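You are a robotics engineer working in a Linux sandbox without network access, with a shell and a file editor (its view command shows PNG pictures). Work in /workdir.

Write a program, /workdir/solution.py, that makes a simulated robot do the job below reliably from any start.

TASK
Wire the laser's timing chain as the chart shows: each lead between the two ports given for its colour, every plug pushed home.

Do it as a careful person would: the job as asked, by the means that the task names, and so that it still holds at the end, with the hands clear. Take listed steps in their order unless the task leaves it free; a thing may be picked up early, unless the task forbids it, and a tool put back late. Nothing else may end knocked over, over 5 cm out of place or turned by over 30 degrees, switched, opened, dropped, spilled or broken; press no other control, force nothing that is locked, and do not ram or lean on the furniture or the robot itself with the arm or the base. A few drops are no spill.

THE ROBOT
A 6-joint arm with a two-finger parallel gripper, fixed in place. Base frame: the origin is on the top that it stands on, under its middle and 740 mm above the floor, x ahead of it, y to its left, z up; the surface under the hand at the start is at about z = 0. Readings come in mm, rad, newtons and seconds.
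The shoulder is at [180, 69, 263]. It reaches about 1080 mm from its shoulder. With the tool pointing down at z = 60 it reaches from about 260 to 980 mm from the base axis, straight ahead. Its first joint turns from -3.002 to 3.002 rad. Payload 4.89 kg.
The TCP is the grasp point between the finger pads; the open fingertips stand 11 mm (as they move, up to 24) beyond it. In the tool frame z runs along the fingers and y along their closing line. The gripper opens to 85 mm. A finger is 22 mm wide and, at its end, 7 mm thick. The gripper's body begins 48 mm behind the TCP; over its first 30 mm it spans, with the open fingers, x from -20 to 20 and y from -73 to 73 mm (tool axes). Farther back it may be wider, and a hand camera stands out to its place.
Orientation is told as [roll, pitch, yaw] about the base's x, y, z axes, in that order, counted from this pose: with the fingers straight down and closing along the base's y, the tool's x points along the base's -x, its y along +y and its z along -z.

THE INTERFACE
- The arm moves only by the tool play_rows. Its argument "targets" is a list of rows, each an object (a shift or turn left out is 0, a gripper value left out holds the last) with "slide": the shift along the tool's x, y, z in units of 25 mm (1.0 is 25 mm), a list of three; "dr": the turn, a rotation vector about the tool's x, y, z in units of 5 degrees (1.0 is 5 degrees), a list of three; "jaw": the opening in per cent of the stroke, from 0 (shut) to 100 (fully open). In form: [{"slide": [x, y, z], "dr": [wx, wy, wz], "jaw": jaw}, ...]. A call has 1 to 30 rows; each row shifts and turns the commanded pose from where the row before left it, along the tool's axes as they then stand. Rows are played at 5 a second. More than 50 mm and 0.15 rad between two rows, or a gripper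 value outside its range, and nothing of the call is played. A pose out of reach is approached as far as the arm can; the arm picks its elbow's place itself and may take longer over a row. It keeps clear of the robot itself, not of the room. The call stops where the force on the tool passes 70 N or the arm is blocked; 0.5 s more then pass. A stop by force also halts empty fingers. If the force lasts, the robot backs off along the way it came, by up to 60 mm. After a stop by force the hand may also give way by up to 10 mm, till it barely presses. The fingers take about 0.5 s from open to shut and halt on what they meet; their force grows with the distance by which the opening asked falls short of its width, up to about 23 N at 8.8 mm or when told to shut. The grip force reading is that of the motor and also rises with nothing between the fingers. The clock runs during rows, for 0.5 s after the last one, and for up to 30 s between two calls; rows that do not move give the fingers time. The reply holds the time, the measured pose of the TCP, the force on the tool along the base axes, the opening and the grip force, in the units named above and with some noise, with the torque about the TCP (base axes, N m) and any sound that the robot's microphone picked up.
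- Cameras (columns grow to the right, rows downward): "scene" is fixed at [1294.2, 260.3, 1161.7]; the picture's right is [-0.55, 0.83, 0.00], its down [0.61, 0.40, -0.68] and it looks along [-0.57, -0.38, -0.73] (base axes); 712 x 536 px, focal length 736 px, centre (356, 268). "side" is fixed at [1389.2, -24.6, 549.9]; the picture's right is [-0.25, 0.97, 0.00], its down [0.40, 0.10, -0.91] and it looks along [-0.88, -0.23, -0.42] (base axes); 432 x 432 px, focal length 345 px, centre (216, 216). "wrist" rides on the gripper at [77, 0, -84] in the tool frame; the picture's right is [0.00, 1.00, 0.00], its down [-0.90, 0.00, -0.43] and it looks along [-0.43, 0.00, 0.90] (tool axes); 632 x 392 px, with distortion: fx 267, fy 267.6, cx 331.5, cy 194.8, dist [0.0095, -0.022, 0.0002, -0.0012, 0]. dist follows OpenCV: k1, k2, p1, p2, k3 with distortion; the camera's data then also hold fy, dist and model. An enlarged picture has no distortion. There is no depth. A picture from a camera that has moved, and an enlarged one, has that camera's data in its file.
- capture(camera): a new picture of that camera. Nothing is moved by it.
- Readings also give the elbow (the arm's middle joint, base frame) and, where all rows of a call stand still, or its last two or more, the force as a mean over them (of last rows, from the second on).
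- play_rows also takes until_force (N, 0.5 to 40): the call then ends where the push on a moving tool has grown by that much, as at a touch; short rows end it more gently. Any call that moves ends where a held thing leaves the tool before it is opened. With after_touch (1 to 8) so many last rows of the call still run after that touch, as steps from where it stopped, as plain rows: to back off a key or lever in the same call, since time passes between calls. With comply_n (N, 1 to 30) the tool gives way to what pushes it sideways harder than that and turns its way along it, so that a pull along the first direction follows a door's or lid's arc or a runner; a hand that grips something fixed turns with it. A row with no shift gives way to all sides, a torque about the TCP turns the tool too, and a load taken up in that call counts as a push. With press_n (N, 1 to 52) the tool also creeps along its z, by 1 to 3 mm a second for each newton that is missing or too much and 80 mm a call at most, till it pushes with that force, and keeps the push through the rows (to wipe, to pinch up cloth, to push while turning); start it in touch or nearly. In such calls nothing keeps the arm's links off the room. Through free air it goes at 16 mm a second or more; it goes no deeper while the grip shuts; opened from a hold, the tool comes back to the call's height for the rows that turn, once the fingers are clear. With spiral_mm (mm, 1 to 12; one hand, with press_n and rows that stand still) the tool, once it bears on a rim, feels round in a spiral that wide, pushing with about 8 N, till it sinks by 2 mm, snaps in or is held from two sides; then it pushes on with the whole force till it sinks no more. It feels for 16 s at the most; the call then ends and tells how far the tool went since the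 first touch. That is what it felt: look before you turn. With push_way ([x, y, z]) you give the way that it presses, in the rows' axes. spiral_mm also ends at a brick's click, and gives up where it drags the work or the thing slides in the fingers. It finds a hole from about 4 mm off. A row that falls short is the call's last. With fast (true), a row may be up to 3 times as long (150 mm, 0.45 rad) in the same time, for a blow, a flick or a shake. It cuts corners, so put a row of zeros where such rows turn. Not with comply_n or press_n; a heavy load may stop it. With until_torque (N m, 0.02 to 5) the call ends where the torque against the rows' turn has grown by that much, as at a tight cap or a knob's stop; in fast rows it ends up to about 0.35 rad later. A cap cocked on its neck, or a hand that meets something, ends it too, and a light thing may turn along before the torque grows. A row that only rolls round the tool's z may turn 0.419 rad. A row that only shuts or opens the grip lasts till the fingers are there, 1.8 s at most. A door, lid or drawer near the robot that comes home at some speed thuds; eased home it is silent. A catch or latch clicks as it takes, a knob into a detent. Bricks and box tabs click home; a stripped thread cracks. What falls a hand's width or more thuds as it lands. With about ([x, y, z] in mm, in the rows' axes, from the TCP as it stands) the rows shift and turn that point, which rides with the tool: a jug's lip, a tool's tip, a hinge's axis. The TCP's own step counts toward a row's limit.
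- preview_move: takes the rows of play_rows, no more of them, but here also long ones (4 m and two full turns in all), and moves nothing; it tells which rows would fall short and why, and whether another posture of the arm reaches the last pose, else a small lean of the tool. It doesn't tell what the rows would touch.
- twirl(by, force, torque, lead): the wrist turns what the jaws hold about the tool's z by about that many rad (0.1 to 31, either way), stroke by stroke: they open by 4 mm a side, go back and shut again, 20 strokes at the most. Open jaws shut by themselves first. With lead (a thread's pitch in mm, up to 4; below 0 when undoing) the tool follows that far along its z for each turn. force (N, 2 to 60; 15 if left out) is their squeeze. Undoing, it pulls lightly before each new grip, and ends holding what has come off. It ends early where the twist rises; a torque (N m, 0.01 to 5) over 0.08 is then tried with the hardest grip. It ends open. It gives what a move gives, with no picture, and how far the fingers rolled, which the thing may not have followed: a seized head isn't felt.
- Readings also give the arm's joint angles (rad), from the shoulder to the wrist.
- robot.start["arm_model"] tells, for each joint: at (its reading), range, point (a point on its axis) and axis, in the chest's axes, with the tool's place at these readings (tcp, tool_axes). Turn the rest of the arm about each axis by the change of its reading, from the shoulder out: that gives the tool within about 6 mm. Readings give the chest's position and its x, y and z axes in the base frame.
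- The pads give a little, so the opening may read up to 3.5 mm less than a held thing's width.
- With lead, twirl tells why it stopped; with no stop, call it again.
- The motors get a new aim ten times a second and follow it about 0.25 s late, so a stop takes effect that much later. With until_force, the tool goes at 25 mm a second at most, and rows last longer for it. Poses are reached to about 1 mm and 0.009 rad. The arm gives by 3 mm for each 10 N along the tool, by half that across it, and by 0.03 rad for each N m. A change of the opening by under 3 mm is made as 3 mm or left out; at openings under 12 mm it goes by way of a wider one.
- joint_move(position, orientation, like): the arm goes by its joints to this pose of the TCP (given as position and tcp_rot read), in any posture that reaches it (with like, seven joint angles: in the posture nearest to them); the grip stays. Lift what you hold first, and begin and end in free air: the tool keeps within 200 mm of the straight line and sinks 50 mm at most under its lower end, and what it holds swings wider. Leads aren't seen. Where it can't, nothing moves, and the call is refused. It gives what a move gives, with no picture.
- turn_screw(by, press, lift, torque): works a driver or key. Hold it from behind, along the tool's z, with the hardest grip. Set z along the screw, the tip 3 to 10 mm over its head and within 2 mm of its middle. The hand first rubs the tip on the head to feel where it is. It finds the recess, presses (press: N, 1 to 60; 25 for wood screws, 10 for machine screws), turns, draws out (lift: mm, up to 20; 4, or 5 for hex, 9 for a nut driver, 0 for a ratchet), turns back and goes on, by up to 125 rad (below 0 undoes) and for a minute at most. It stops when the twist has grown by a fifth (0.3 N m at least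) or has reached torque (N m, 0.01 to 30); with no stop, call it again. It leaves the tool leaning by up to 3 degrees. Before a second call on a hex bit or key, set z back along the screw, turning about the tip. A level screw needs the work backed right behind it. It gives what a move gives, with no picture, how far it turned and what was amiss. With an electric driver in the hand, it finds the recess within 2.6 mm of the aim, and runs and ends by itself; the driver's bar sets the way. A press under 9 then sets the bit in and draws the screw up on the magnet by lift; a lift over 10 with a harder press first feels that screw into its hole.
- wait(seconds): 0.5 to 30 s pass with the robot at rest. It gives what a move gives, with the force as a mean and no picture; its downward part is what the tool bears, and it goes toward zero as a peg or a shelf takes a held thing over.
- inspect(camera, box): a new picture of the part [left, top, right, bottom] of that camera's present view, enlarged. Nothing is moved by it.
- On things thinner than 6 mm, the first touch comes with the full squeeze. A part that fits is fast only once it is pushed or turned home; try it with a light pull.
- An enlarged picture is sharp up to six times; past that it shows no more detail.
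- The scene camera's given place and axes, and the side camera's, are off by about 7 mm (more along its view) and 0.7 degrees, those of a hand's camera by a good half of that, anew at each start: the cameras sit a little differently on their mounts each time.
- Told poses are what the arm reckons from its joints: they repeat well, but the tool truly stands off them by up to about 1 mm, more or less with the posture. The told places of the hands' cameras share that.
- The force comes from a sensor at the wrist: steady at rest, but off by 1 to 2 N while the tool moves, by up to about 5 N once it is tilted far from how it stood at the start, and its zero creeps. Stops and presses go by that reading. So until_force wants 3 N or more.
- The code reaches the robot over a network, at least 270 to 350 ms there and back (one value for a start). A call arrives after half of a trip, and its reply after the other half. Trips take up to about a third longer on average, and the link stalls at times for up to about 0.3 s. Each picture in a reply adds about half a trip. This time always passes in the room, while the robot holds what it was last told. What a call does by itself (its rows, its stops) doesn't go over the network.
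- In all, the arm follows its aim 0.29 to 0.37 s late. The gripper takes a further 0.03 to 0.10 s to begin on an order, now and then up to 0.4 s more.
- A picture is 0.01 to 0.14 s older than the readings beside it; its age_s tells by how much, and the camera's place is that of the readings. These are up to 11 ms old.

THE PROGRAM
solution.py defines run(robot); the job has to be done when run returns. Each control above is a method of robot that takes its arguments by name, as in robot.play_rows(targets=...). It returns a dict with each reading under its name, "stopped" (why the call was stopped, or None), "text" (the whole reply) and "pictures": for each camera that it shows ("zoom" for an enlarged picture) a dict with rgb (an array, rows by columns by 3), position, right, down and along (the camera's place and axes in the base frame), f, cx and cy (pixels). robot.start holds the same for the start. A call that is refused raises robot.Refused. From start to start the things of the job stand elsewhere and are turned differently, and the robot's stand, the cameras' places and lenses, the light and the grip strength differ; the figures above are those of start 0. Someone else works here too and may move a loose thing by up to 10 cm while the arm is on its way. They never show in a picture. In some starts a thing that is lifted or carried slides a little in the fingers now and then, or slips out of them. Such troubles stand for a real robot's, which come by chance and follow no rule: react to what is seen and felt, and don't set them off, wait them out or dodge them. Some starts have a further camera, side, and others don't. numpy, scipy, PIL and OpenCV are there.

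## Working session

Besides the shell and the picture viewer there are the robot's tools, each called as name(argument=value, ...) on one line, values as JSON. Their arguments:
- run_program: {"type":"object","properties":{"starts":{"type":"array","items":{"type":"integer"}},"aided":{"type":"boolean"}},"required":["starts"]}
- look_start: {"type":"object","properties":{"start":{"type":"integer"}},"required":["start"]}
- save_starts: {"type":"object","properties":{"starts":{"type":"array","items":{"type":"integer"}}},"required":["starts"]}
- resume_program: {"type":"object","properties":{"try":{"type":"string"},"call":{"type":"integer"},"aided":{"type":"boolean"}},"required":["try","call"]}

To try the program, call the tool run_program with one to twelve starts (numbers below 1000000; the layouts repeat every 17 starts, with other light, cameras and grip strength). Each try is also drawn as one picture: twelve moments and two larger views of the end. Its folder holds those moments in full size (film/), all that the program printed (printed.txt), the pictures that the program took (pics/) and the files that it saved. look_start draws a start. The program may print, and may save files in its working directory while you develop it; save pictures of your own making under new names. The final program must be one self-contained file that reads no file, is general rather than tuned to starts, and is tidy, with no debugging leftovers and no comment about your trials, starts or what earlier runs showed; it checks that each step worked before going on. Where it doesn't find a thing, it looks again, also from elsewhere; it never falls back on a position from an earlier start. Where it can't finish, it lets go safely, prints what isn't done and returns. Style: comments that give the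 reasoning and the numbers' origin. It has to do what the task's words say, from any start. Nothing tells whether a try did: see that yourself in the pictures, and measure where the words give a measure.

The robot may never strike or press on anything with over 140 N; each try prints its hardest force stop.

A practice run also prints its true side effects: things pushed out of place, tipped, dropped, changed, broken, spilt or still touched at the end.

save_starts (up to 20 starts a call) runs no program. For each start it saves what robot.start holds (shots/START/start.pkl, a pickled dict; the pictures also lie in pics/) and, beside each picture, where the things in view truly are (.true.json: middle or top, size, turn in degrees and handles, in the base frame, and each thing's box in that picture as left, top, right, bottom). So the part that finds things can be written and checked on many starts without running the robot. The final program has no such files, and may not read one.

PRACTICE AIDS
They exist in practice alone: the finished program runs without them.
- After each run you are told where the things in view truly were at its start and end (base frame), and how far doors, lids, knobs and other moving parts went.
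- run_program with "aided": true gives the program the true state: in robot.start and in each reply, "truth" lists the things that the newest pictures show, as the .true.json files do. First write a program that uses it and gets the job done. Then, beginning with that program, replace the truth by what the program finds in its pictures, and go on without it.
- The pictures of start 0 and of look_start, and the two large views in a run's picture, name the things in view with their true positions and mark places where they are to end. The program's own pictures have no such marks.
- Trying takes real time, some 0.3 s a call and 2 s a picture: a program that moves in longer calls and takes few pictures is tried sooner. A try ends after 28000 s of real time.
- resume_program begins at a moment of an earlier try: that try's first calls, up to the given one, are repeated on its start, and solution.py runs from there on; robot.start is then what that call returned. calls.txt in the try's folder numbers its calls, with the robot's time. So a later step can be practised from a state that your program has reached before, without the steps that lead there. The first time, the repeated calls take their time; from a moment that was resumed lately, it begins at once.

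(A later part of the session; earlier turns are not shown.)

```bash
cd /workdir; sed -n 960,1400p solution.py
```

```text
        grid([1], np.linspace(19, 39, 11), [PLUG_RADIUS], [math.pi / 2], [0], [1]),
        grid([2], [COLLAR_END], [PLUG_RADIUS], arc, [1], [1]),                         # its border with the collar
        [(3, back, np.interp(back, [BARREL_END, BOOT_END], BOOT_RADII), side, 0, 1) for back, side in boot],
        grid([4], [BARREL_END - 0.2], [PLUG_RADIUS - 0.2], arc, [-1], [0]),            # its shaded rear face
        grid([5], [BARREL_END], [BOOT_RADII[0]], arc[::2], [1], [0]),
        grid([6], [BOOT_END], [BOOT_RADII[1]], arc[::2], [-1], [0]),                   # the boot's shaded end
    ])


PLUG_EDGES = plug_edges()


def edge_pixels(plug, view, outward=0.0):
    """Where the view shows the plug's edges, or points so far across them."""
    _, back, radius, angle, way, _ = PLUG_EDGES.T
    middle = plug.at(back)
    toward = view.place - middle
    toward -= np.outer(toward @ plug.axis, plug.axis)
    distance = np.linalg.norm(toward, axis=1)
    angle = np.where(way == 0, np.sign(angle) * np.arccos(radius / distance), angle)  # where the ray grazes
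    spoke = unit(toward) * np.cos(angle)[:, None] + np.cross(plug.axis, unit(toward)) * np.sin(angle)[:, None]
    across = np.where(way[:, None] == 0, spoke, np.outer(way, plug.axis))
    return view.project(middle + spoke * radius[:, None] + across * outward)


def fit_plug(guess, views, cast, spread, up=UP, reaches=(4.0, 2.0, 1.0)):
    """Fit a plug to its edges in enlarged pictures; its score is the share of each part's edges that are met.

    `spread` tells how far the guess may be out: along, aside and up (mm), in heading and in pitch.
    """
    aside = unit(np.cross(up, guess.axis))
    axes = np.array([guess.axis, aside, np.cross(guess.axis, aside)])

    def placed(x):
        axis = unit(np.array([1.0, x[3], x[4]]) @ axes)
        return replace(guess, tip=guess.middle + x[:3] @ axes + axis * (COLLAR_END + BARREL_END) / 2, axis=axis)

    images = []
    for view in views:
        rgb = blur(view.rgb, max(0.7, 0.15 * view.scale(guess.middle)))
        images.append((ink(rgb, guess.colour, cast), np.log(rgb.mean(2) + 12)))
    part, in_ink = PLUG_EDGES[:, 0], PLUG_EDGES[:, 5:] > 0
    x = np.zeros(5)
    for reach in reaches:
        plug, marks = placed(x), []
        for view, (inked, light) in zip(views, images):
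            pixels, scale = edge_pixels(plug, view), view.scale(plug.middle)
            normals = unit(edge_pixels(plug, view, 0.1) - pixels)
            offsets = np.linspace(-reach, reach, 61)
            line = pixels[:, None] + normals[:, None] * offsets[:, None] * scale
            fall = -np.gradient(np.where(in_ink, sample(inked, line), sample(light, line)), offsets, axis=1)
            best = fall.argmax(1)
            clear = (best > 0) & (best < 60) & (fall.max(1) > 0.12) & view.shows(pixels, 3)
            marks.append((view, line[np.arange(len(line)), best], normals / scale, clear))

        def misses(x):
            plug = placed(x)
            return np.array([np.where(clear, ((edge_pixels(plug, view) - found) * normals).sum(1), 9.0)
                             for view, found, normals, clear in marks])

        # The edges count by Cauchy's weights, so that a cable across the plug doesn't drag the fit.
        soft = 0.2 * reach
        fit = least_squares(lambda x: np.append(np.sign(m := misses(x)) * np.sqrt(np.log1p((m / soft) ** 2)), x / spread),
                            x, x_scale=spread)
        x = fit.x
    met = np.abs(misses(x)) < 0.5
    return replace(placed(x), score=np.array([met[:, part == index].mean() for index in np.unique(part)]))


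def held_edges():
    """The edges that a plug shows between the pads: points (behind the tip, aside, up), and points just across them."""
    def circle(back, radius, angles, further, wider):
        angles = np.radians(angles)
        return [np.column_stack([0 * angles + b, r * np.sin(angles), r * np.cos(angles)])
                for b, r in ((back, radius), (back + further, radius + wider))]

    flank = np.linspace(85, 130, 6)
    parts = [circle(COLLAR_END, PLUG_RADIUS, np.linspace(-65, 65, 19), -0.1, 0.1),
             circle(BARREL_END - 0.5, PLUG_RADIUS - 0.12, np.linspace(-60, 60, 13), -0.1, 0.1),
             circle(BARREL_END - 0.5, PLUG_RADIUS - 0.12, np.append(flank, -flank), 0, 0.1)]
    parts += [circle(back, np.interp(back, [BARREL_END, BOOT_END], BOOT_RADII) - 0.1, np.array([-90, 90]), 0, 0.1)
              for back in np.linspace(47.5, 51.5, 5)]
    parts += [circle(BOOT_END + further, CABLE_RADIUS, np.array([-90, 90]), 0, 0.1) for further in (1, 2, 3)]
    return [np.concatenate(points) for points in zip(*parts)]


def fit_held(guess, view, cast):
    """Fit a held plug, in the tool frame, to a picture; its score is how clearly its edges show, from 0 to 1.

    The pads leave it free to slide along (10 mm), to sink (5 mm) and to swing (24 degrees). Aside it only seems to move,
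    by the error that is left in the camera's place.
    """
    edges, across = held_edges()
    pivot = guess.at(30.0)
    tilt = math.asin(guess.axis[2])

    def frames(x):
        along, rise, swing, aside = np.atleast_2d(x).T
        axis = np.column_stack([-np.cos(tilt + swing), 0 * swing, np.sin(tilt + swing)])
        up = np.cross([0, -1, 0], axis)
        return pivot + axis * (30 + along[:, None]) + up * rise[:, None] + np.outer(aside, [0, 1, 0]), axis, up

    def pixels(x, points):
        tip, axis, up = (v[:, None] for v in frames(x))
        return view.project(view.pose.to_base(tip - axis * points[:, :1] + points[:, 1:2] * [0, 1, 0] + up * points[:, 2:]))

    best = np.zeros(4)
    scale = view.scale(view.pose.to_base(pivot))
    # Seen from the camera, sinking looks much like sliding back; only the plug's size tells them apart.
    sight = unit(pivot - view.pose.to_tool(view.place))
    sight = np.array([sight @ guess.axis, sight @ np.cross([0, -1, 0], guess.axis), 0, 0])
    ways = np.array([[-sight[1], sight[0], 0, 0], sight, [0, 0, deg(3), 0], [0, 0, 0, 1]])
    for soft, counts, steps in ((0.5, (14, 3, 11, 3), (0.5, 2.5, 0.7, 0.7)), (0.25, (3, 4, 4, 2), (0.2, 1.0, 0.25, 0.25)),
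                                (0.15, (2, 4, 3, 2), (0.1, 0.4, 0.12, 0.1))):
        rgb = blur(view.rgb, soft * scale)
        image = np.dstack([np.log(rgb + 12), ink(rgb, guess.colour, cast)])
        if soft == 0.5:  # the wide search takes sharp edges only: the hand's shadow on the barrel is a strong but soft one
            image = 3 * (image - blur(image, 1.5 * soft * scale))
        trials = best + grid(*(np.arange(-count, count + 1) * step for count, step in zip(counts, steps))) @ ways
        normals = unit(pixels(best, across) - pixels(best, edges)) * soft * scale
        places = pixels(trials, edges)
        fall = sample(image, places - normals) - sample(image, places + normals)
        # Light and shade vary, so any change counts; but at the collar it has to be the lead's colour that ends.
        contrast = np.where(edges[:, 0] == COLLAR_END, 2 * np.maximum(fall[..., 3], 0), np.linalg.norm(fall[..., :3], axis=-1))
        clear = (contrast / (contrast + 0.35)).mean(1)
        index = (clear - np.abs(trials @ np.linalg.inv(ways)) @ [0.002, 0.012, 0.008, 0.003]).argmax()  # the least slip wins
        best = trials[index]
    tip, axis, _ = frames(best)
    return Plug(guess.colour, tip[0], axis[0], clear[index])


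# --------------------------------------------------------------------------------------------- the survey

# Views from different sides and heights tell the camera's error apart from the ports' places.
# (ports, turn from straight on, elevation, distance)
STATIONS = [(("LAMP", "Q-SWITCH"), -25, 35, 220), (("LAMP", "Q-SWITCH"), 35, 35, 220),
            (("A", "B", "C", "D", "E"), 35, 38, 250), (("A", "B", "C", "D", "E"), 0, 60, 250),
            (("A", "B", "C", "D", "E"), -40, 30, 240), (("D", "E", "GATE", "MONITOR"), 0, 38, 210),
            (("GATE", "MONITOR"), -40, 32, 200), (("CH 1", "CH 2", "TRIG"), -50, 28, 270),
            (("CH 1", "CH 2", "TRIG"), -10, 50, 240)]


class Unfinished(Exception):
    """The job can't be carried on."""


def around(point, radius):
    return point + grid(*[[-radius, radius]] * 3)


def place_instruments(arm, turn):
    """Find each instrument by its ports, to a few mm. All viewpoints are shifted round by `turn` degrees."""
    bench, row = arm.bench, arm.bench.row
    # Stay far off at first: the row may stand 50 mm from the guess, and the camera's error may stretch it by 9 per cent.
    for u, elevation in ((-80, 38), (-20, 46), (-140, 42)):
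        target = row.to_base([u, 0, PORT_HEIGHT])
        goals = [arm.viewpoint(target, row.inward + deg(turn - aside), deg(elevation), 330) for aside in (0, 15, 30)]
        if arm.travel(goals, clearance=70, jaw=STROKE):
            view = arm.look(row.to_base(grid([u - 220, u + 220], [0], [0, 80])))
            if sightings := bench.find_ports(view, "delay generator", 0.09):
                break
    else:
        raise Unfinished("the instruments were not found")
    bench.frames = Bench(bench.row).frames
    arm.camera_error, _ = bench.adjust(sightings)

    for name in ("oscilloscope", "gate unit", "laser driver"):
        frame = bench.frames[name]
        target = frame.to_base([0, 10, PORT_HEIGHT])
        for aside, elevation, distance in ((0, 45, 280), (-25, 42, 290), (-45, 38, 310), (-15, 55, 330), (15, 50, 300)):
            if arm.travel([arm.viewpoint(target, frame.inward + deg(turn + aside), deg(elevation), distance)], clearance=60) \
                    and bench.find_ports(arm.look(frame.to_base(grid([-120, 120], [-30, 60], [PORT_HEIGHT]))), name, 0.05):
                break
        else:
            raise Unfinished(f"the {name}'s ports were not found")


def calibrate(arm, turn):
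    """Measure the ports' places, and the hand camera's error with them."""
    bench, sightings = arm.bench, []

    def sight(ports, aside, elevation, distance):
        places = np.array([bench.port(port) for port in ports])
        heading = bench.panel(ports[0]).inward + deg(turn + aside)
        if arm.travel(arm.viewpoints(places.mean(0), heading, deg(elevation), distance), 25):
            view = arm.look([around(place, 20) for place in places])
            pixels = {port: bench.see_port(view, port, 15) for port in ports}
            sightings.extend((view, port, pixel) for port, pixel in pixels.items() if pixel is not None)

    for count, station in enumerate(STATIONS):
        sight(*station)
        if count > 2 and sightings:
            arm.camera_error, _ = bench.adjust(sightings)
    if not sightings:
        raise Unfinished("no port was seen from close by")
    for aside, elevation in ((-20, 45), (10, 42), (-35, 40), (None, None)):
        arm.camera_error, misses = bench.adjust(sightings)
        good = [port for (_, port, _), miss in zip(sightings, misses) if miss < 1.5]
        unsure = [ports for _, _, _, ports, _ in INSTRUMENTS.values()
                  if sum(good.count(port) > 1 for port in ports) < 2 or not set(ports) <= set(good)]
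        if not unsure:
            return
        if aside is None:
            raise Unfinished(f"the ports {[port for ports in unsure for port in ports]} were not seen well")
        for ports in unsure:
            sight(tuple(ports), aside, elevation, 240)


def survey(arm):
    """Find the instruments and their ports, beginning afresh from other viewpoints as long as that fails."""
    guesses = [guess_row(View(picture)) for name, picture in arm.robot.start["pictures"].items() if name != "wrist"]
    for turn, (row, _) in itertools.product((0, -12, 12), sorted(guesses, key=lambda guess: -guess[1])):
        arm.bench, arm.camera_error = Bench(row), np.zeros(6)
        try:
            place_instruments(arm, turn)
            calibrate(arm, turn)
            return arm.bench
        except Unfinished as reason:
            print(f"Looking again, as {reason}.")
    raise Unfinished("the ports were not found")


# ------------------------------------------------------------------------------------------------ the job

CORNER = np.array([FINGER_HALF_WIDTH, 0.0, FINGER_END])  # the fingers' lowest edge while the hand leans back
DEEP = PLUG_RADIUS - 1.0                        # that edge goes so far below a plug's axis: to 1 mm over the bench,
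SHALLOW = PLUG_RADIUS - 2 * CABLE_RADIUS - 0.1  # or just over the cables that lie on it
LEAD_LENGTH = 550.0
LEG = 280.0  # a lead at rest is a hairpin, with its bend so far behind the tips
SNAG = 6.0   # a seated plug comes out at 8.5 N, so no lead is pulled harder than this
FIRM = 16.0  # unless its plug is meant to come out
HOME = 2.2   # a plug that has snapped in is seen within this of its place; one that hasn't stands out by 4.5 mm or more
SNUG = 1.0   # and within this when it is seen squarely from above, unless a pull has made it slide
GIVE = 0.27  # mm by which the arm gives for each newton
MOST_TRIES = 12  # failures allowed for each lead
COLOURS = {port: colour for colour, ports in CHART.items() for port in ports}
# Places (u, n) before the row to look down on when a plug is missing, the likeliest first, and how steeply.
LOOKOUTS = [(-130, 130, 85), (70, 130, 85), (70, 300, 85), (-130, 300, 85), (-130, 450, 85), (120, 450, 85), (270, 150, 85),
            (-330, 130, 85), (-300, 380, 85), (300, 320, 85), (-60, 40, 60), (200, 50, 60), (-280, 50, 60),
            (-200, 180, 62), (20, 200, 62)]


class Mishap(Exception):
    """A step didn't work, but may when it is tried afresh."""


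class NoPlug(Mishap):
    """The fingers found a mere cable where a plug was seen."""


class OutOfReach(Mishap):
    """The hand can't get at a lead's loose end."""


@dataclass(frozen=True)
class Hold:
    """A way to hold a plug: the hand leans back by `tilt`; its lowest edge is `back` behind the tip, `sink` under it."""
    tilt: float
    back: float
    sink: float

    @property
    def cost(self):
        """How far it is from the firmest hold, which has 17 mm of the barrel between the pads."""
        return abs(self.tilt - 20) / 7 + abs(self.back - 38) / 5 + 2 * (self.sink < DEEP)

    def plug(self, colour):
        """The plug so held, in the tool frame."""
        axis = np.array([-math.cos(deg(self.tilt)), 0.0, math.sin(deg(self.tilt))])
        return Plug(colour, CORNER + self.sink * np.cross([0, -1, 0], axis) + self.back * axis, axis)


HOLDS = sorted([Hold(tilt, back, DEEP) for tilt in (20, 16, 14, 12, 8) for back in (38, 44, 50)]
               + [Hold(tilt, back, DEEP) for tilt, back in ((27, 32), (27, 38), (13, 52), (12, 53))]
               + [Hold(tilt, back, SHALLOW) for tilt, back in ((12, 39), (12, 44), (8, 39), (8, 44), (17, 32.5))],
               key=lambda hold: hold.cost)
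# Ways to take a plug: (cost, hold, yaw, roll). The shutting fingers turn a plug by a few degrees, which helps at the last
# joint's end. In a shallow hold the hand can also lean away from a panel, till the lower finger meets the bench.
GRASPS = sorted(((hold.cost + abs(yaw) / 6 + abs(roll) / 10, hold, yaw, roll) for hold in HOLDS for yaw in (0, 7, -7, 14, -14)
                 for roll in ((0, 9, -9, 17, -17) if hold.sink == SHALLOW else (0,))), key=lambda grasp: grasp[0])
# Ways in to a port: their cost, and the tip's first and last place (u, n, z) before it. Where the robot's own foot leaves
# little room, the hand rolls aside and comes in along the panel.
ENTRIES = ((0, (0, 66, 25), (0, 16, 0)), (1, (0, 16, 55), (0, 8, 0)), (1.5, (90, 23, 25), (0, 8, 0)),
           (3, (90, 13, 15), (0, 3, 0)), (3, (70, 6, 35), (0, 3, 0)))
ROLLS = (0, -10, 10, -20, 20, -25, -30, -35, -40, -50, -55, -60, -65)
# Where none of these fits, the hand lies as flat as the bench allows, brings the tip by these places (u, n, z) to the
# port's mouth, and swings about it a little to pass between the panel and the foot.
FLAT = deg(-71)
SQUEEZE = ((90, 10, 15), (12, 3, 0), (1.3, 1, 0))
SWINGS = np.radians(np.arange(-5, 5.1, 0.25))


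def posing(held, tip, heading, pitch=0.0, roll=0.0):
    """The hand's pose that puts a held plug's tip there, pointing that way."""
    return Pose(tip, heading, math.asin(held.axis[2]) + pitch, roll).putting(held.tip, tip)


def swung(pose, centre, angle):
    """The pose turned about the vertical through this centre."""
    return replace(pose, place=centre + Rotation.from_rotvec(angle * UP).apply(pose.place - centre),
                   heading=pose.heading + angle)


def opening_for(radius, skew):
    """The opening that clears something round by 3 mm a side when the fingers stand so many degrees askew to it."""
    return max(2 * radius / math.cos(deg(skew)) + 2 * FINGER_HALF_WIDTH * math.tan(deg(abs(skew))) + 6, 15.0)


class Job:
    def __init__(self, arm, bench):
        self.arm, self.bench = arm, bench
        self.cast = None  # the grey bench's chroma in the hand camera's pictures
        self.loose = []   # the plugs on the bench, as last seen
        self.views = []   # the pictures from above, the newest first
        self.recent = []  # those taken since a lead was last touched
        self.spots = []   # and the places that they were meant to show
        self.docking = {}  # what `docking_cost` has worked out
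        self.waits = {}   # port: the ports that its plug would shut off
        self.cramped = set()  # the ports that the hand has to squeeze in to
        self.failures = dict.fromkeys(CHART, 0)
        self.awkward = []  # the plugs that couldn't be taken as they lay
        self.phantoms = []  # the findings that turned out to be no plugs, such as two cables side by side
        self.missed = []   # the poses in which the fingers didn't get what they came for
        self.proud = set()  # the ports whose plugs were last seen standing out

    # ---- finding plugs

    def look_down(self, spot, elevation=85):
        """Look at the bench round this spot from above, and bring the list of loose plugs up to date."""
        arm = self.arm
        self.spots.append(spot)
        sides = sorted(itertools.product((0, 30, -30, 60, -60, 90, -90), (0, 5, -8, -16, -25), (320, 370)),
                       key=lambda side: abs(side[0]) / 30 + abs(side[1]) / 4 + side[2] / 50)
        if not arm.travel(arm.viewpoint(spot * [1, 1, 0], self.bench.row.inward - deg(aside), deg(elevation + steeper),
                                        distance, deg(16)) for aside, steeper, distance in sides):
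            return
        # This part of the picture is free of the fingers.
        view = View(arm.robot.inspect(camera="wrist", box=[150, 0, 512, 225])["pictures"]["zoom"], arm.camera_error)
        if self.cast is None:
            tints = chroma(view.rgb)
            self.cast = np.median(tints.real) + 1j * np.median(tints.imag)
        view.leads = mark_leads(view, self.cast, {COLOURS[port] for port in self.bench.filled})
        self.views.insert(0, view)
        self.recent.append(view)
        found = [plug for plug in find_plugs(view, self.bench, self.cast) if self.is_loose(plug)]
        for plug in found:
            plug.cable = trace_cable(plug, view, self.cast)
            plug.under = lying_across(plug, [plug.at(COLLAR_END + 2), plug.at(BOOT_END)] + [place for place, _ in plug.cable])
        # An older finding stands unless this picture shows that the plug has moved since.
        older = [plug for plug in self.loose if all(math.dist(plug.middle, other.middle) > 11 for other in found)
                 and (plug.view in self.recent or not view.shows(view.project(plug.at([-5, 70])), 10).all())]
        plugs = sorted(found + older, key=lambda plug: (plug.view not in self.recent, -plug.score))
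        self.loose = [plug for colour, ports in CHART.items()
                      for plug in [plug for plug in plugs if plug.colour == colour][:len(set(ports) - self.bench.filled)]]

    def is_loose(self, plug):
        """Whether to take this finding for a plug on the bench. Plugs in the ports look much the same from above."""
        place = plug.view.at_height(plug.view.project(plug.middle), PORT_HEIGHT)
        seated = any(math.dist(place, self.seated(port).middle) < 15 and plug.colour in (COLOURS[port], "white")
                     for port in self.bench.filled)
        doubted = any(other.colour == plug.colour and math.dist(other.middle, plug.middle) < 30 for other in self.phantoms)
        return not seated and plug.score > (0.87 if doubted else 0.7)

    def lost_end(self, colour):
        """A stand-in for a plug that isn't found, where its cable is seen farthest from the lead's ports; or None."""
        ports = np.mean([self.bench.port(port) for port in set(CHART[colour]) & self.bench.filled or CHART[colour]], 0)
        ends = []
        for view in self.recent:
            places = view.at_height(np.argwhere(view.leads[colour] > view.leads["thick"])[::5, ::-1], PLUG_RADIUS)
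            before = (self.bench.row.to_local(places)[:, 1] > 10) & (self.bench.distance(places) > 10)
            ends += [(place, view) for place in places[before] if math.dist(place, ports) < LEAD_LENGTH - BOOT_END]
        tried = []
        for place, view in sorted(ends, key=lambda end: -math.dist(end[0], ports)):
            if len(tried) < 40 and all(math.dist(place, other) > 15 for other in tried):
                tried.append(place)
                plugs = [Plug(colour, place + BOOT_END * level(heading), level(heading), view=view)
                         for heading in np.radians(np.arange(0, 360, 30))]
                for plug in plugs:
                    plug.cable = trace_cable(plug, view, self.cast)
                plug = max(plugs, key=lambda plug: len(plug.cable))
                if len(plug.cable) >= 8:  # no speck or glint is 80 mm long
                    return plug
        return None

    def seated(self, port, out=0.0):
        """The plug in this port, so far from home."""
        normal = self.bench.panel(port).axes[1]
        return Plug(COLOURS[port], self.bench.port(port) + normal * (out - PIN_END), -normal)

    def view_of(self, points):
        """The newest picture from above that shows all these points, or None."""
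        return next((view for view in self.views if view.shows(view.project(points)).all()), None)

    def clutter(self, place):
        """The share of the bench round this place that leads cover."""
        points = place + grid(*[np.arange(-36, 37, 3)] * 2, [0])
        view = self.view_of(points)
        return sample(view.leads["any"], view.project(points)).mean() if view else 0.02

    def crowding(self, pose, opening, place, direction, radius):
        """How much of the room under and between the fingers is taken by other things than this round one, 0 to 1."""
        reach = opening / 2 + FINGER_THICKNESS
        # The pads' ends, and their backs as far as these can't just shoulder a plug aside.
        points = pose.to_base(np.concatenate([grid(np.arange(-11, 14, 2), np.linspace(1 - reach, reach - 1, 27), [FINGER_END]),
                                              grid(np.arange(-7, 8, 2), [-reach - 3, -reach - 1, reach + 1, reach + 3], [17])]))
        view = self.view_of(points)
        if view is None:
            return 0.01
        # (mask, the height at which to look, how high such a thing gets): a wired lead may hang in the air.
        layers = [("any", radius, 2 * CABLE_RADIUS - 0.7), ("thick", radius, 2 * PLUG_RADIUS - 1.5)]
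        layers += [("wired", height, height + 5) for height in (10, 25, PORT_HEIGHT)]
        taken = []
        for mask, height, top in layers:
            pixels = view.project(points * [1, 1, 0] + height * UP)
            beside = np.abs((view.at_height(pixels, radius) - place) @ np.cross(UP, direction)) > radius + 2
            taken.append(sample(view.leads[mask], pixels) * beside * (points[:, 2] < top))
        return np.any(taken, 0).mean()

    # ---- planning

    def room(self, poses):
        """What these poses leave round the shut hand. Leeway counts for more, as the robot keeps a margin of its own."""
        return np.minimum(self.arm.clearance(poses, 2 * PLUG_RADIUS, 5), self.arm.leeway(poses) + 1.5)

    def at_port(self, port, held, roll, place):
        """The pose with the held plug's tip at this place (u, n, z) from the port."""
        panel = self.bench.panel(port)
        tip = self.bench.port(port) + np.asarray(place) @ panel.axes
        if port not in self.cramped:
            return posing(held, tip, panel.inward, roll=roll)
        poses = [posing(held, tip, panel.inward, swing, roll) for swing in SWINGS]
        return poses[np.argmax(self.room(poses) - 20 * np.abs(SWINGS))]

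    def docks(self, port, held, slack=0.0):
        """Ways to bring a held plug home, the roomy ones first: (cost, [entry, just before the port, ..., home])."""
        arm = self.arm
        if port in self.cramped:
            way = [self.at_port(port, held, FLAT, place) for place in (*SQUEEZE, (0, -PIN_END, 0))]
            if self.room(steps_along(way[0], way, 10.0, 1.0)).min() > 0.6 - slack / 4:
                yield 9, way
            return
```

```bash
cd /workdir; sed -n 1400,1700p solution.py
```

```text
            return
        # A push is aimed 4 mm past home, as the arm gives; so a way with less leeway than 6 mm is a last resort.
        for (tight, leeway), roll in itertools.product(((0, 6), (6, 1), (8, -slack)), ROLLS):
            home = self.at_port(port, held, deg(roll), (0, -PIN_END, 0))
            for cost, *places in ENTRIES if arm.is_clear([home], 2.5 - slack / 3, leeway) else ():
                way = [self.at_port(port, held, deg(roll), place) for place in places]
                if arm.is_clear(steps_along(way[0], way, 25.0, 1.0), 4 - slack / 3, leeway):
                    yield tight + abs(roll) / 10 + cost, way + [home]

    def docking_cost(self, port, hold):
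        neighbours = frozenset(other for other in self.bench.filled if self.are_neighbours(port, other))
        key = port, hold, port in self.cramped, neighbours
        if key not in self.docking:
            self.docking[key] = next(self.docks(port, hold.plug(COLOURS[port])), [math.inf])[0]
        return self.docking[key]

    def are_neighbours(self, port, other):
        return math.dist(self.bench.port(port), self.bench.port(other)) < 190

    def way_in(self, port, held, via, slack):
        """A way by these poses that ends with the held plug just before the port, from where it can go home; or None."""
        for _, (entry, *rest) in itertools.islice(self.docks(port, held, slack), 8):
            way = self.arm.way_to(entry, via, then=rest)
            if way:
                return way + rest[:1]
        return None

    def plan_order(self):
        """Find the ports that the hand can get at, and those that it needs their neighbours' room for."""
        def cost(port, filled):
            self.bench.filled = filled
            return next((hold.cost + cost for hold in HOLDS if (cost := self.docking_cost(port, hold)) < math.inf), 99)

        self.cramped = {port for port in COLOURS if cost(port, set()) == 99}
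        alone = {port: cost(port, set()) for port in COLOURS}
        self.waits = {port: set() for port in COLOURS if alone[port] < 99}
        losses = {(port, other): cost(port, {other}) - alone[port]
                  for port, other in itertools.permutations(self.waits, 2) if self.are_neighbours(port, other)}
        self.bench.filled = set()
        for (port, other), loss in losses.items():
            if loss > max(losses[other, port], 1.5):
                self.waits[other].add(port)

    def wanted(self, port):
        return port in self.waits and port not in self.bench.filled and self.failures[COLOURS[port]] < MOST_TRIES

    def open_ports(self, colour):
        """The ports to fill now. A lead isn't begun while its other end would have to lie about and get buried."""
        ports = list(filter(self.wanted, CHART[colour]))
        return [] if any(self.wanted(other) and other not in ports for port in ports for other in self.waits[port]) else ports

    def grasps(self, plug, port):
        """Ways to take this plug where it lies and bring it to this port, the best first: (cost, hold, pose, opening)."""
        tip = plug.tip + UP * max(PLUG_RADIUS - plug.middle[2], 0)
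        for cost, hold, yaw, roll in sorted(GRASPS, key=lambda grasp: grasp[0] + self.docking_cost(port, grasp[1])):
            pose = posing(hold.plug(plug.colour), tip, plug.heading, plug.pitch, deg(roll))
            pose, opening = swung(pose, plug.at(hold.back - 9), deg(yaw)), opening_for(PLUG_RADIUS, yaw)
            covered = plug.view and lying_across(plug, plug.at(np.array([max(hold.back - 24, COLLAR_END + 2), hold.back + 2])))
            if not covered and self.crowding(pose, opening, tip, plug.axis, PLUG_RADIUS) < 0.018 \
                    and self.docking_cost(port, hold) < math.inf and self.can_come_down(pose, opening):
                yield cost, hold, pose, opening

    def can_come_down(self, pose, opening):
        return all(pose.apart(other) > 6 for other in self.missed) \
            and self.arm.is_clear([pose.moved(UP * up) for up in (0, 20, 40, 60)], 3.5, 2, opening)

    def setbacks(self, plug):
        """How often this plug couldn't be taken as it lies."""
        return sum(other.colour == plug.colour and math.dist(other.tip, plug.tip) < 6 for other in self.awkward)

    def burying(self, colour, plugs):
        """Over how many of these plugs this lead would arch when it is wired; those close to a panel count double."""
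        places = np.reshape([(plug.middle - self.bench.port(port)) @ self.bench.panel(port).axes.T
                             for port in self.open_ports(colour) for plug in plugs if plug.colour != colour], (-1, 3))
        return sum(((np.abs(places[:, 0]) < 45) & (places[:, 1] < n)).sum() for n in (70, 130))

    def choose(self):
        """The plug to take next and its port, or None if no wanted plug is known."""
        options = []
        for plug in self.loose:
            mates = [other for other in self.loose if other.colour == plug.colour and other is not plug]
            # A lead that lies on this one would be dragged along, so it comes first, unless it would then bury this one.
            covered = any(len(self.open_ports(colour)) == 2 and not self.burying(colour, [plug] + mates)
                          for other in [plug] + mates for colour in other.under)
            for port in self.open_ports(plug.colour):
                grasp, place = not self.setbacks(plug) and next(self.grasps(plug, port), None), self.bench.port(port)
                # Plugs near the panels come first, as wired leads would cover them; a begun lead is finished.
                cost = (self.bench.distance(plug.tip, 500) + 0.2 * math.dist(plug.tip, place)
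                        - 900 * any(other in self.bench.filled for other in CHART[plug.colour])
                        + (15 * grasp[0] if grasp else 200) + 250 * covered + 110 * self.burying(plug.colour, self.loose)
                        + 60 * (self.setbacks(plug) + max(self.failures[plug.colour] - 2, 0)))
                for mate in mates:
                    # A lead is a springy hairpin. Unless the move opens it, it drives the other plug under this one.
                    side = np.cross(UP, plug.axis + mate.axis + 1e-3)
                    opening = (place - mate.tip) @ unit(side) * np.sign((plug.middle - mate.middle) @ side)
                    cost += np.clip(90 - opening, 0, 200) * (math.dist(plug.tip, mate.tip) < 130)
                options.append((cost, plug, port))
        return min(options, key=lambda option: option[0])[1:] if options else None

    # ---- taking plugs

    def measure(self, plug, poses, opening):
        """Look at a loose plug from two sides of these poses, ending above it; returns its exact place."""
        arm, views = self.arm, []
        for shifts in ((50, -50, 30, -30), (0,)):
            goals = [pose.moved(UP * 60 + level(pose.heading + math.pi / 2) * shift) for pose in poses for shift in shifts]
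            if arm.travel(goals, clearance=3.5, jaw=opening):
                views.append(arm.look([around(plug.at(5), 14), around(plug.at(50), 14)]))
        if not views:
            return plug
        # The plug may be propped up on cables, or have been found the wrong way round.
        pixel = plug.view.project(plug.middle)
        best = None
        for height, way in ((0, 1), (0, -1), (5, 1), (10, 1), (16, 1), (24, 1)):
            middle = plug.view.at_height(pixel, PLUG_RADIUS + height)
            guess = replace(plug, tip=middle + way * (plug.tip - plug.middle), axis=way * plug.axis)
            fitted = fit_plug(guess, views, self.cast, np.array([4, 3, 1.0 + height / 4, deg(6), deg(3 + height)]))
            if best is None or fitted.score.sum() > best.score.sum():
                best = fitted
            if best.score[:4].min() > 0.7:
                break
        if best.score[:4].mean() < 0.55:
            raise Mishap("the plug is not where it was seen")
        return best

    def take(self, pose, opening, play, widths):
        """Come down on a thing, at most `play` short of this pose, and shut the fingers on it; returns where."""
        arm = self.arm
        way = arm.way_to(pose.moved(UP * 40), then=[pose])
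        self.missed.append(pose)
        if not way or not arm.move(way, jaw=opening):
            raise Mishap("the hand can't get there")
        self.recent, self.spots = [], []
        if not arm.move([pose], until_force=SNAG) and arm.now.place[2] > pose.place[2] + play:
            raise Mishap("the fingers came down on something")
        arm.grip(0)
        if not widths[0] < arm.width < widths[1]:
            raise (NoPlug if 2 < arm.width < min(widths[0], 4) else Mishap)(f"the fingers shut to {arm.width} mm")
        self.missed.pop()
        pose = arm.now
        # The fingers may bear on the bench, and the end of that pressure would be felt as a pull on the lead.
        arm.move([pose.moved(4 * UP)])
        return pose

    def pick(self, plug, port):
        """Take a loose plug for this port; False if the hand can't get at it."""
        arm = self.arm
        first = [] if self.setbacks(plug) else list(itertools.islice(self.grasps(plug, port), 3))
        self.awkward.append(plug)
        if not first:
            return False
        exact = self.measure(plug, [pose for _, _, pose, _ in first], first[0][3])
        hopeless = set()
        for _, hold, pose, opening in itertools.islice(self.grasps(exact, port), 40):
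            above = pose.moved(UP * 55)
            if hold in hopeless or not arm.way_to(above, then=[pose]):
                continue
            if not self.way_in(port, hold.plug(plug.colour), [above], slack=0):
                hopeless.add(hold)
                continue
            # The pads centre the plug and line it up; the rest of its place in the hand stays as it lay.
            lying = exact.in_tool(self.take(pose, opening, hold.sink - 1.3, (11.0, 14.5)))
            axis = unit(lying.axis * [1, 0, 1])
            arm.held = Plug(plug.colour, lying.at(31.0) * [1, 0, 1] + 31.0 * axis, axis)
            self.awkward.pop()
            return True
        return False

    def pinches(self, plug):
        """Ways to take a plug anyhow, by its barrel or its cable, the best first: (pose, opening, skew, radius)."""
        options = []
        # Close to its port the lead's wired end hangs in the air, where the fingers would shut on it instead.
        wired = [self.seated(port).at(np.array([0.0, 140.0])) * [1, 1, 0]
                 for port in CHART[plug.colour] if port in self.bench.filled]
        spots = [(plug.at(31.0), plug.axis, PLUG_RADIUS, PLUG_RADIUS - sink) for sink in (DEEP, SHALLOW) if plug.is_seen]
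        spots += [(*spot, CABLE_RADIUS, 0.7) for spot in plug.cable[1:]]
        for (index, (place, direction, radius, height)), flip, skew, tilt in itertools.product(
                enumerate(spots), (0, 180), (0, 25, -25, 50, -50), (0, 15, 30)):
            # Askew to a cable, the hand can lean away from a panel that it runs along.
            pose = Pose(place, math.atan2(direction[1], direction[0]) + deg(flip + skew), deg(tilt))
            pose = pose.putting(CORNER, place * [1, 1, 0] + UP * height - (5 if tilt else 11) * level(pose.heading))
            opening = opening_for(radius, skew)
            if opening < 45:
                cost = (index + abs(skew) / 8 + tilt / 10 + flip / 180
                        + 250 * self.crowding(pose, opening, place, direction, radius)
                        + sum(5 for other in self.missed if math.dist(pose.place, other.place) < 20)
                        + sum(10 for ends in wired if from_line(place, *ends) < 40))
                options.append((cost, pose, opening, skew, radius))
        return (option[1:] for option in sorted(options, key=lambda option: option[0]) if self.can_come_down(*option[1:3]))

    def clearings(self, plug, port, bend):
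        """Swings about the bend that bring a plug into the open, the best first: (angle, how much nearer, the plug then).

        A leg that is only drawn back springs forward again. Swung aside about the bend, it stays.
        """
        fixed = [self.bench.port(other) for other in CHART[plug.colour] if other in self.bench.filled]
        earlier = [other.tip for other in self.awkward if other.colour == plug.colour]
        options = []
        for angle, nearer in grid([-100, -75, -55, -40, -28, -18, 18, 28, 40, 55, 75, 100], [0, 40, -70, -150, -230]):
            moved = swung(Pose(plug.tip + nearer * unit(bend - plug.tip), plug.heading), bend, deg(angle))
            laid = Plug(plug.colour, moved.place, level(moved.heading))
            u, n, _ = self.bench.row.to_local(laid.tip)
            # These bounds keep the plug on the free part of the bench, before the row.
            if -400 < u < 400 and 70 < n < 420 and all(math.dist(laid.tip, place) < 0.77 * LEAD_LENGTH for place in fixed):
                grasp = posing(HOLDS[0].plug(plug.colour), laid.tip, laid.heading)
                room = min(self.bench.distance(laid.middle), self.arm.leeway([grasp, grasp.moved(UP * 60)]).min() + 100, 140)
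                opening = min([math.dist(laid.tip, place) for place in fixed] + [200])
                cost = (abs(abs(angle) - 35) / 25 + abs(nearer) / 40 - room / 25 - opening / 50 + 30 * self.clutter(laid.middle)
                        + math.dist(laid.tip, self.bench.port(port)) / 300
                        + sum(2 for tip in earlier if math.dist(tip, laid.tip) < 50))
                options.append((cost, deg(angle), nearer, laid))
        return [option[1:] for option in sorted(options, key=lambda option: option[0])]

    def layings(self, plug, port):
        """Ways to lay a plug down in the open, the best first: (a pinch, the way on from there)."""
        arm = self.arm
        end, direction = plug.cable[-1] if plug.cable else (plug.at(BOOT_END), plug.axis)
        bend = end - direction * (LEG - BOOT_END - 10 * len(plug.cable))
        clearings, pinches = self.clearings(plug, port, bend), list(itertools.islice(self.pinches(plug), 20))
        # Clearings from where the plug can go straight to its port come first.
        direct = (clearing for clearing in clearings[:36] if any(self.grasps(clearing[2], port)))
        for some in (itertools.islice(direct, 5), itertools.islice(direct, 5), clearings[:10]) if pinches else ():
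            # The hand turns along with the cable, or less where the last joint would come to its end.
            for share, pinch, (angle, nearer, _) in itertools.product((1, 0.5, 0), pinches, some):
                pose, opening, skew, _ = pinch
                back, turn = unit((bend - pose.place) * [1, 1, 0]), share * (angle - deg(skew))
                goal = swung(pose.moved(nearer * back + 2 * UP, heading=turn - angle), bend, angle)
                # If there is room, draw the plug out from under what lies on it; then lift it over the other leads.
                drawn = pose.moved(50 * back + 5 * UP)
                drawn = drawn if plug.under and self.can_come_down(drawn, opening) else pose.moved(15 * UP)
                start, lifted, above = arm.unwound([pose, drawn.moved(45 * UP), goal.moved(55 * UP)])
                if abs(above.heading - start.heading - turn) < 1 and self.can_come_down(goal, opening) \
                        and (way := arm.route(lifted, above)):
                    yield pinch, [drawn, lifted] + way + [goal]

    def lay_out(self, plug, port):
        """Take a plug that can't go to its port as it lies, and lay it down in the open."""
        arm = self.arm
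        plug.cable = max([plug.cable] + [trace_cable(plug, view, self.cast) for view in self.recent], key=len)
        for (pose, opening, skew, radius), way in itertools.islice(self.layings(plug, port), 60):
            if arm.way_to(pose.moved(UP * 40), then=[pose] + way):
                self.take(pose, opening, radius + 0.4 - pose.to_base(CORNER)[2], (radius / 2, 2 * radius + 2.5))
                done = arm.feel_along(way, SNAG)
                moved = plug.in_tool(pose.moved(0, heading=-deg(skew))).in_base(arm.now)
                self.loose = [moved if other is plug else other for other in self.loose]
                if not done:
                    self.missed.append(pose)
                    raise Mishap("the lead is caught")
                return self.let_go()
        self.awkward += [plug] * 4  # so that any other plug is tried before this one is again
        raise OutOfReach("neither the plug nor its cable can be reached")

    def take_seated(self, port, out):
        """Take hold of the plug that stands so far out of this port. Returns its way out of there, or None."""
        arm = self.arm
        for hold in HOLDS:
            held = hold.plug(COLOURS[port])
            for _, (*way_in, home) in itertools.islice(self.docks(port, held), 1):
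                pose = self.at_port(port, held, home.roll, (0, out - PIN_END, 0))
                off = pose.moved(-22 * pose.axes[:, 2])
                way = arm.is_clear([off], 2.5) and arm.way_to(off, then=[pose, home])
                if way and arm.move(way, jaw=OPEN + 3) and arm.move([pose], until_force=SNAG):
                    arm.grip(0)
                    if arm.width < 11:
                        return self.let_go()
                    arm.held = held
                    return way_in[::-1]
        return None

    def draw_out(self, port):
        """Unplug a lead whose other end is lost or out of reach, and draw it into the open by the plug from this port."""
        arm, place = self.arm, self.bench.port(port)
        self.bench.filled.remove(port)
        way_out = self.take_seated(port, 0.0)
        if not way_out:
            return self.bench.filled.add(port)
        self.recent, self.spots = [], []
        self.loose = [plug for plug in self.loose if plug.colour != COLOURS[port]]
        if arm.move(way_out, until_force=FIRM):
            # The farther the plug goes, the more of the lead comes after it.
            spots = sorted(self.bench.row.to_base(grid([-250, 0, 250], [280], [80])), key=lambda spot: -math.dist(spot, place))
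            goals = [Pose(spot, math.atan2(*(spot - place)[1::-1]) + deg(aside), arm.now.tilt)
                     for spot in spots for aside in (0, 40, -40)]
            ways = (arm.way_to(goal) for goal in goals if arm.is_clear([goal], 15, 15))
            arm.feel_along(next(filter(None, ways), [arm.now]), SNAG)
        self.put_down()

    def let_go(self):
        """Open the fingers and draw them off."""
        arm = self.arm
        opening = max(OPEN, arm.width + 6 * (arm.reading["gripper_force"] > 5))
        arm.grip(opening)
        arm.held = None
        now, along = arm.now, self.bench.row.axes[0]
        back, off = -level(now.heading), now.moved(-22 * now.axes[:, 2])
        ways = [[off, off.moved(shift)] for shift in (40 * UP + 10 * back, 40 * UP, 15 * UP + 60 * along)]
        ways += [[now.moved(60 * UP)], [off], [now.moved(-12 * now.axes[:, 2])]]
        clearance, leeway = min(arm.clearance([now], opening)[0] - 1, 3), min(arm.leeway([now])[0] - 4, 0)
        for way in ways:
            if arm.is_clear(steps_along(now, way, 15.0, 1.0), clearance, leeway, opening) and arm.reaches(way):
                arm.move(way, step=15)
```

```bash
cd /workdir; sed -n 1700,1961p solution.py
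```

```text
                arm.move(way, step=15)
                return

    def put_down(self):
        """Lower whatever the fingers hold onto the bench, away from the panels, and let go."""
        arm, axes = self.arm, self.bench.row.axes
        now = arm.now
        if arm.width > 1 and arm.reading["gripper_force"] > 5 and now.to_base(CORNER)[2] > 15:
            out = max(130 - self.bench.row.to_local(now.place)[1], 0)
            for u, n in ((0, out), (100, out), (200, out), (0, 0)):
                over = replace(now, roll=0.0).moved([u, n, 0] @ axes)
                down = over.moved(UP * (5 - over.to_base(CORNER)[2]))
                way = arm.is_clear([over, down], 4) and arm.way_to(over, then=[down])
                if way:
                    if not arm.feel_along(way + [down], SNAG) and arm.now.apart(down) < 20:
                        arm.move([arm.now.moved(3 * UP)])  # the fingers aren't to open while they bear on something
                    break
        self.let_go()

    # ---- plugging in

    def carry(self, port, *shifts):
        """Bring the held plug to just before its port, beginning with the first of these shifts that will do."""
        arm = self.arm
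        way = next(filter(None, (self.way_in(port, arm.held, [arm.now.moved(shift)], slack=5) for shift in shifts)), None)
        if not way:
            raise Mishap("the port can't be reached with the plug held so")
        if not arm.feel_along(way, SNAG):
            raise Mishap("the lead is caught" if arm.width > 11 else "the plug slipped out of the fingers")

    def see_held(self):
        """Bring the held plug's place in the hand up to date; returns the picture."""
        arm = self.arm
        if arm.width < 11:
            raise Mishap("the plug slipped out of the fingers")
        view = arm.look(around(arm.now.to_base([-16, 0, 27]), 26))
        seen = fit_held(arm.held, view, self.cast)
        if seen.score < 0.33:
            raise Mishap("the plug has slid out of line in the fingers")
        arm.held = seen
        return view

    def port_offset(self, view, port):
        """How far (u, n, z) this picture shows the port from its surveyed place, going by its neighbours too."""
        bench, panel, offsets = self.bench, self.bench.panel(port), []
        for other, pixel in bench.sight_ports(view, bench.owner[port], 4).items():
            ray = view.ray(pixel)
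            seen = view.place - ray * panel.to_local(view.place)[1] / (ray @ panel.axes[1])
            offsets.append((seen - bench.port(other)) @ panel.axes.T)
        return np.median(offsets + [np.zeros(3)] * (len(offsets) % 2 == 0), axis=0)

    def push(self, port, travel=7.6, stuck=12):
        """Push the held plug on, step by step. Returns whether it went home, and the tip's n at the first touch.

        In its port a plug gives by 3 mm while the force grows to 11 N, snaps in at 15 N, and is home `travel` after the
        first touch. Beside the port it doesn't give, and is left at the force `stuck`.
        """
        arm, panel = self.arm, self.bench.panel(port)
        arm.rest()
        zero = arm.force
        depths, forces = [panel.to_local(arm.now.to_base(arm.held.tip))[1]], [0.0]
        home, touch, gone, roll = False, None, -math.inf, arm.now.roll
        tilts = [self.at_port(port, arm.held, roll, (0, depths[0], 0)).tilt]
        while depths[-1] > (touch or 0) - 11 and forces[-1] < 28 and len(depths) < 34:
            # An instrument may slide from 17 N on, so the steps get shorter toward the end.
            step = 1.7 if forces[-1] < 7 else 1.2 if gone < travel - 1.8 or forces[-1] < 12 else 0.7
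            now, aim = arm.now, max(depths[-1] - GIVE * forces[-1] - step, -PIN_END)
            tilts.append(self.at_port(port, arm.held, roll, (0, aim, 0)).tilt)
            tip = now.to_base(arm.held.tip) - step * panel.axes[1]
            goal = now.moved(0, tilt=tilts[-1] - tilts[-2]).putting(arm.held.tip, tip)
            # Two rows that stand still make the force a mean.
            arm.reading = arm.robot.play_rows(targets=rows_for(now, [goal]) + [{}, {}])
            depths.append(panel.to_local(arm.now.to_base(arm.held.tip))[1])
            forces.append((arm.force - zero) @ panel.axes[1])
            if len(depths) > 3 and depths[-4] - depths[-1] < 0.5 and forces[-1] - forces[-4] < 1.5:
                home = gone > travel - 0.6  # the arm goes no farther
                break
            if touch is None and forces[-1] > 3.5:
                touch = depths[-1] if forces[-1] - forces[-2] > 4 else np.interp(3.5, forces[-2:], depths[-2:])
            if touch is not None:
                gone = touch - depths[-1]
                home = forces[-1] > 15 and gone > travel - 1.8 and (depths[-2] - depths[-1] < 0.7 or gone > travel + 1.5)
                if home or forces[-1] > stuck and gone < 1.2:
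                    break
        arm.move([arm.now.moved(panel.axes[1] * GIVE * max(forces[-1], 0))])
        return home, touch

    def plug_in(self, port):
        """Push the held plug home from just before its port."""
        arm, panel = self.arm, self.bench.panel(port)
        planned = arm.held
        view = self.see_held()
        # If the plug has shifted in the fingers, the hand may need another way in.
        if math.dist(planned.tip, arm.held.tip) > 3.5 or planned.axis @ arm.held.axis < math.cos(deg(5)) \
                or port not in self.cramped and not arm.reaches([self.at_port(port, arm.held, arm.now.roll, (0, -PIN_END, 0))]):
            self.carry(port, 3 * panel.axes[1])
            view = self.see_held()
        before, offset = arm.now, self.port_offset(view, port)
        mouth = SQUEEZE[-1] if port in self.cramped else (0, 3, 0)
        # The port's mouth draws the pin in from 2 mm off.
        for aside, up in ((0, 0), (0, 0), (0, 2.2), (0, -2.2), (2.2, 0), (-2.2, 0)):
            start = self.at_port(port, arm.held, before.roll, offset + mouth + [aside, 0, up])
            arm.move([start], until_force=SNAG)
            home, touch = self.push(port)
            if home:
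                return
            out = max(4 - panel.to_local(arm.now.to_base(arm.held.tip))[1], 4)
            arm.move([start, before] if port in self.cramped else [arm.now.moved(panel.axes[1] * out)], until_force=FIRM)
            view = self.see_held()
            if touch is not None:
                # The touch tells how far along the line of sight the plug is, which a picture tells least well.
                sight = unit(arm.held.tip - view.pose.to_tool(view.place)) * [1, 0, 1]
                arm.held = replace(arm.held, tip=arm.held.tip + sight * np.clip(touch / (sight @ arm.held.axis), -4, 4))
        raise Mishap("the plug doesn't go into the port")

    def stands_out(self, port):
        """How far from home the hand camera sees this port's plug: infinite if the port is empty, None if it is hidden."""
        view = self.arm.look([around(place, 14) for place in self.seated(port).at(np.array([5.0, 55.0]))])
        self.bench.follow(view, self.bench.owner[port])
        home = self.seated(port)
        # A plug that stands out may pass for one that is home if its collar is taken for its barrel, so the best fit counts.
        plug = max((fit_plug(self.seated(port, out), [view], self.cast, np.array([4, 1, 0.4, deg(2), deg(1 + out / 2)]))
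                    for out in (0.0, 4.0, 8.0)), key=lambda plug: plug.score.sum())
        # The barrel's sides have to be met, and its front or its rear.
        if plug.score[:2].mean() > 0.4 and max(plug.score[2], plug.score[4:].mean()) > 0.65:
            return (home.tip - plug.tip) @ home.axis
        return None if self.bench.see_port(view, port, 4) is None else math.inf

    def check(self, port, limit, from_here=False):
        """What `stands_out` tells of this port. Where that is over the limit or hidden, other sides are tried."""
        arm, middle, inward = self.arm, self.seated(port).middle, self.bench.panel(port).inward
        outs = [self.stands_out(port)] if from_here else []
        for aside, elevation in ((0, 62), (-35, 55), (-65, 50), (25, 60), (-85, 40)):
            seen = [out for out in outs if out is not None]
            if seen and (seen[-1] < limit or len(seen) > 1):
                break
            if arm.travel(itertools.islice(arm.viewpoints(middle, inward + deg(aside), deg(elevation), 200, deg(8)), 50), 10):
                outs.append(self.stands_out(port))
        return min((out for out in outs if out is not None), default=None)

    def tend(self, port, limit, from_here=False):
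        """Look at the plug in this port, and push it again if it stands out by over the limit; True if it didn't."""
        # If no side shows the port, the last push, which was felt to go home, still stands.
        first = out = self.check(port, limit, from_here) or 0.0
        for allowed in (limit, HOME):
            if allowed < out < math.inf:
                self.bench.filled.remove(port)
                if self.take_seated(port, out):
                    self.push(port, out, stuck=20)
                    self.let_go()
                self.bench.filled.add(port)
                out = self.check(port, HOME, from_here=True) or 0.0
        self.proud.discard(port)
        if out == math.inf:
            self.bench.filled.remove(port)
        elif out > HOME:
            self.proud.add(port)
        return first <= limit

    def connect(self, plug, port):
        if not self.pick(plug, port):
            self.failures[plug.colour] += 0.5
            return self.lay_out(plug, port)
        self.loose.remove(plug)
        self.carry(port, 55 * UP, 35 * UP)
        try:
            self.plug_in(port)
        except Mishap:
            # The fingers may have slid off a plug that the port holds.
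            self.put_down()
            if self.check(port, HOME) in (None, math.inf):
                raise
        else:
            self.let_go()
        self.bench.filled.add(port)
        self.tend(port, HOME, from_here=True)
        if port not in self.bench.filled:
            raise Mishap("the plug doesn't stay in its port")
        # The lead's first plug may have been drawn out on the way; it is easier to get at before more leads lie on it.
        for other in set(CHART[plug.colour]) & self.bench.filled - {port}:
            self.tend(other, HOME)
            if other not in self.bench.filled:
                raise Mishap(f"its other plug has come out of {other}")

    def wire(self):
        """Fill the ports that can be filled."""
        row = self.bench.row
        lookouts = [(row.to_base([u, n, 0]), elevation) for u, n, elevation in LOOKOUTS]
        unsearched = list(lookouts)
        while any(map(self.open_ports, CHART)):
            choice = self.choose()
            # A begun lead's other plug is sought at once, before more leads lie on it.
            missing = [colour for colour in CHART if len(self.open_ports(colour)) in ((1,) if choice else (1, 2))
                       and all(plug.colour != colour for plug in self.loose)]
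            if missing and unsearched:
                self.look_down(*unsearched.pop(0))
                continue
            if stand_ins := list(filter(None, map(self.lost_end, missing))):
                self.loose += stand_ins
                self.awkward += stand_ins
                continue
            if begun := [port for colour in missing for port in set(CHART[colour]) & self.bench.filled]:
                print(f"{COLOURS[begun[0]]} lead: its loose end is not found")
                self.failures[COLOURS[begun[0]]] += 3
                self.draw_out(begun[0])
                unsearched = [(self.arm.now.place, 85)] + lookouts
                continue
            if not choice:
                return
            plug, port = choice
            stale = plug.view not in self.recent
            if stale or all(math.dist(plug.at(70.0), spot) > 100 for spot in self.spots):
                self.look_down(plug.at(70.0))
                self.loose = [other for other in self.loose if not (stale and other is plug)]
                continue
            unsearched = list(lookouts)
            try:
                self.connect(plug, port)
            except Mishap as mishap:
                print(f"{plug.colour} lead to {port}: {mishap}")
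                self.failures[plug.colour] += 1
                if isinstance(mishap, NoPlug):
                    self.phantoms.append(plug)
                    self.loose = [other for other in self.loose if other is not plug]
                self.recent, self.spots = [], []
                self.put_down()
                for other in set(CHART[plug.colour]) & self.bench.filled if isinstance(mishap, OutOfReach) else ():
                    self.draw_out(other)
                unsearched.insert(0, (self.arm.now.place, 85))

    def run(self):
        self.arm.grip(OPEN)
        for u, n, elevation in LOOKOUTS[:4]:
            self.look_down(self.bench.row.to_base([u, n, 0]), elevation)
        self.plan_order()
        # Work on one lead may draw another's plug out, so all are looked at again until none has needed a hand.
        for limit in (SNUG, HOME, HOME, HOME):
            self.wire()
            if all([self.tend(port, limit) for port in self.bench.owner if port in self.bench.filled]):
                return

    def withdraw(self):
        """Take the hand up over the open bench."""
        row = self.bench.row
        self.arm.travel(Pose(row.to_base([u, n, 250]), row.inward) for u, n in ((0, 200), (100, 150), (100, 300)))


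def run(robot):
    arm = Arm(robot)
    try:
        job = Job(arm, survey(arm))
    except Unfinished as reason:
        print(f"Not done: no lead is wired, as {reason}.")
        return
    try:
        job.run()
    except robot.Refused as refusal:
        print(f"The robot refused a step: {refusal}")
        job.put_down()
    job.withdraw()
    missing = [port for port in COLOURS if port not in job.bench.filled - job.proud]
    print(f"Not done: no plug is home in {', '.join(missing)}." if missing else "All twelve plugs are home.")
```

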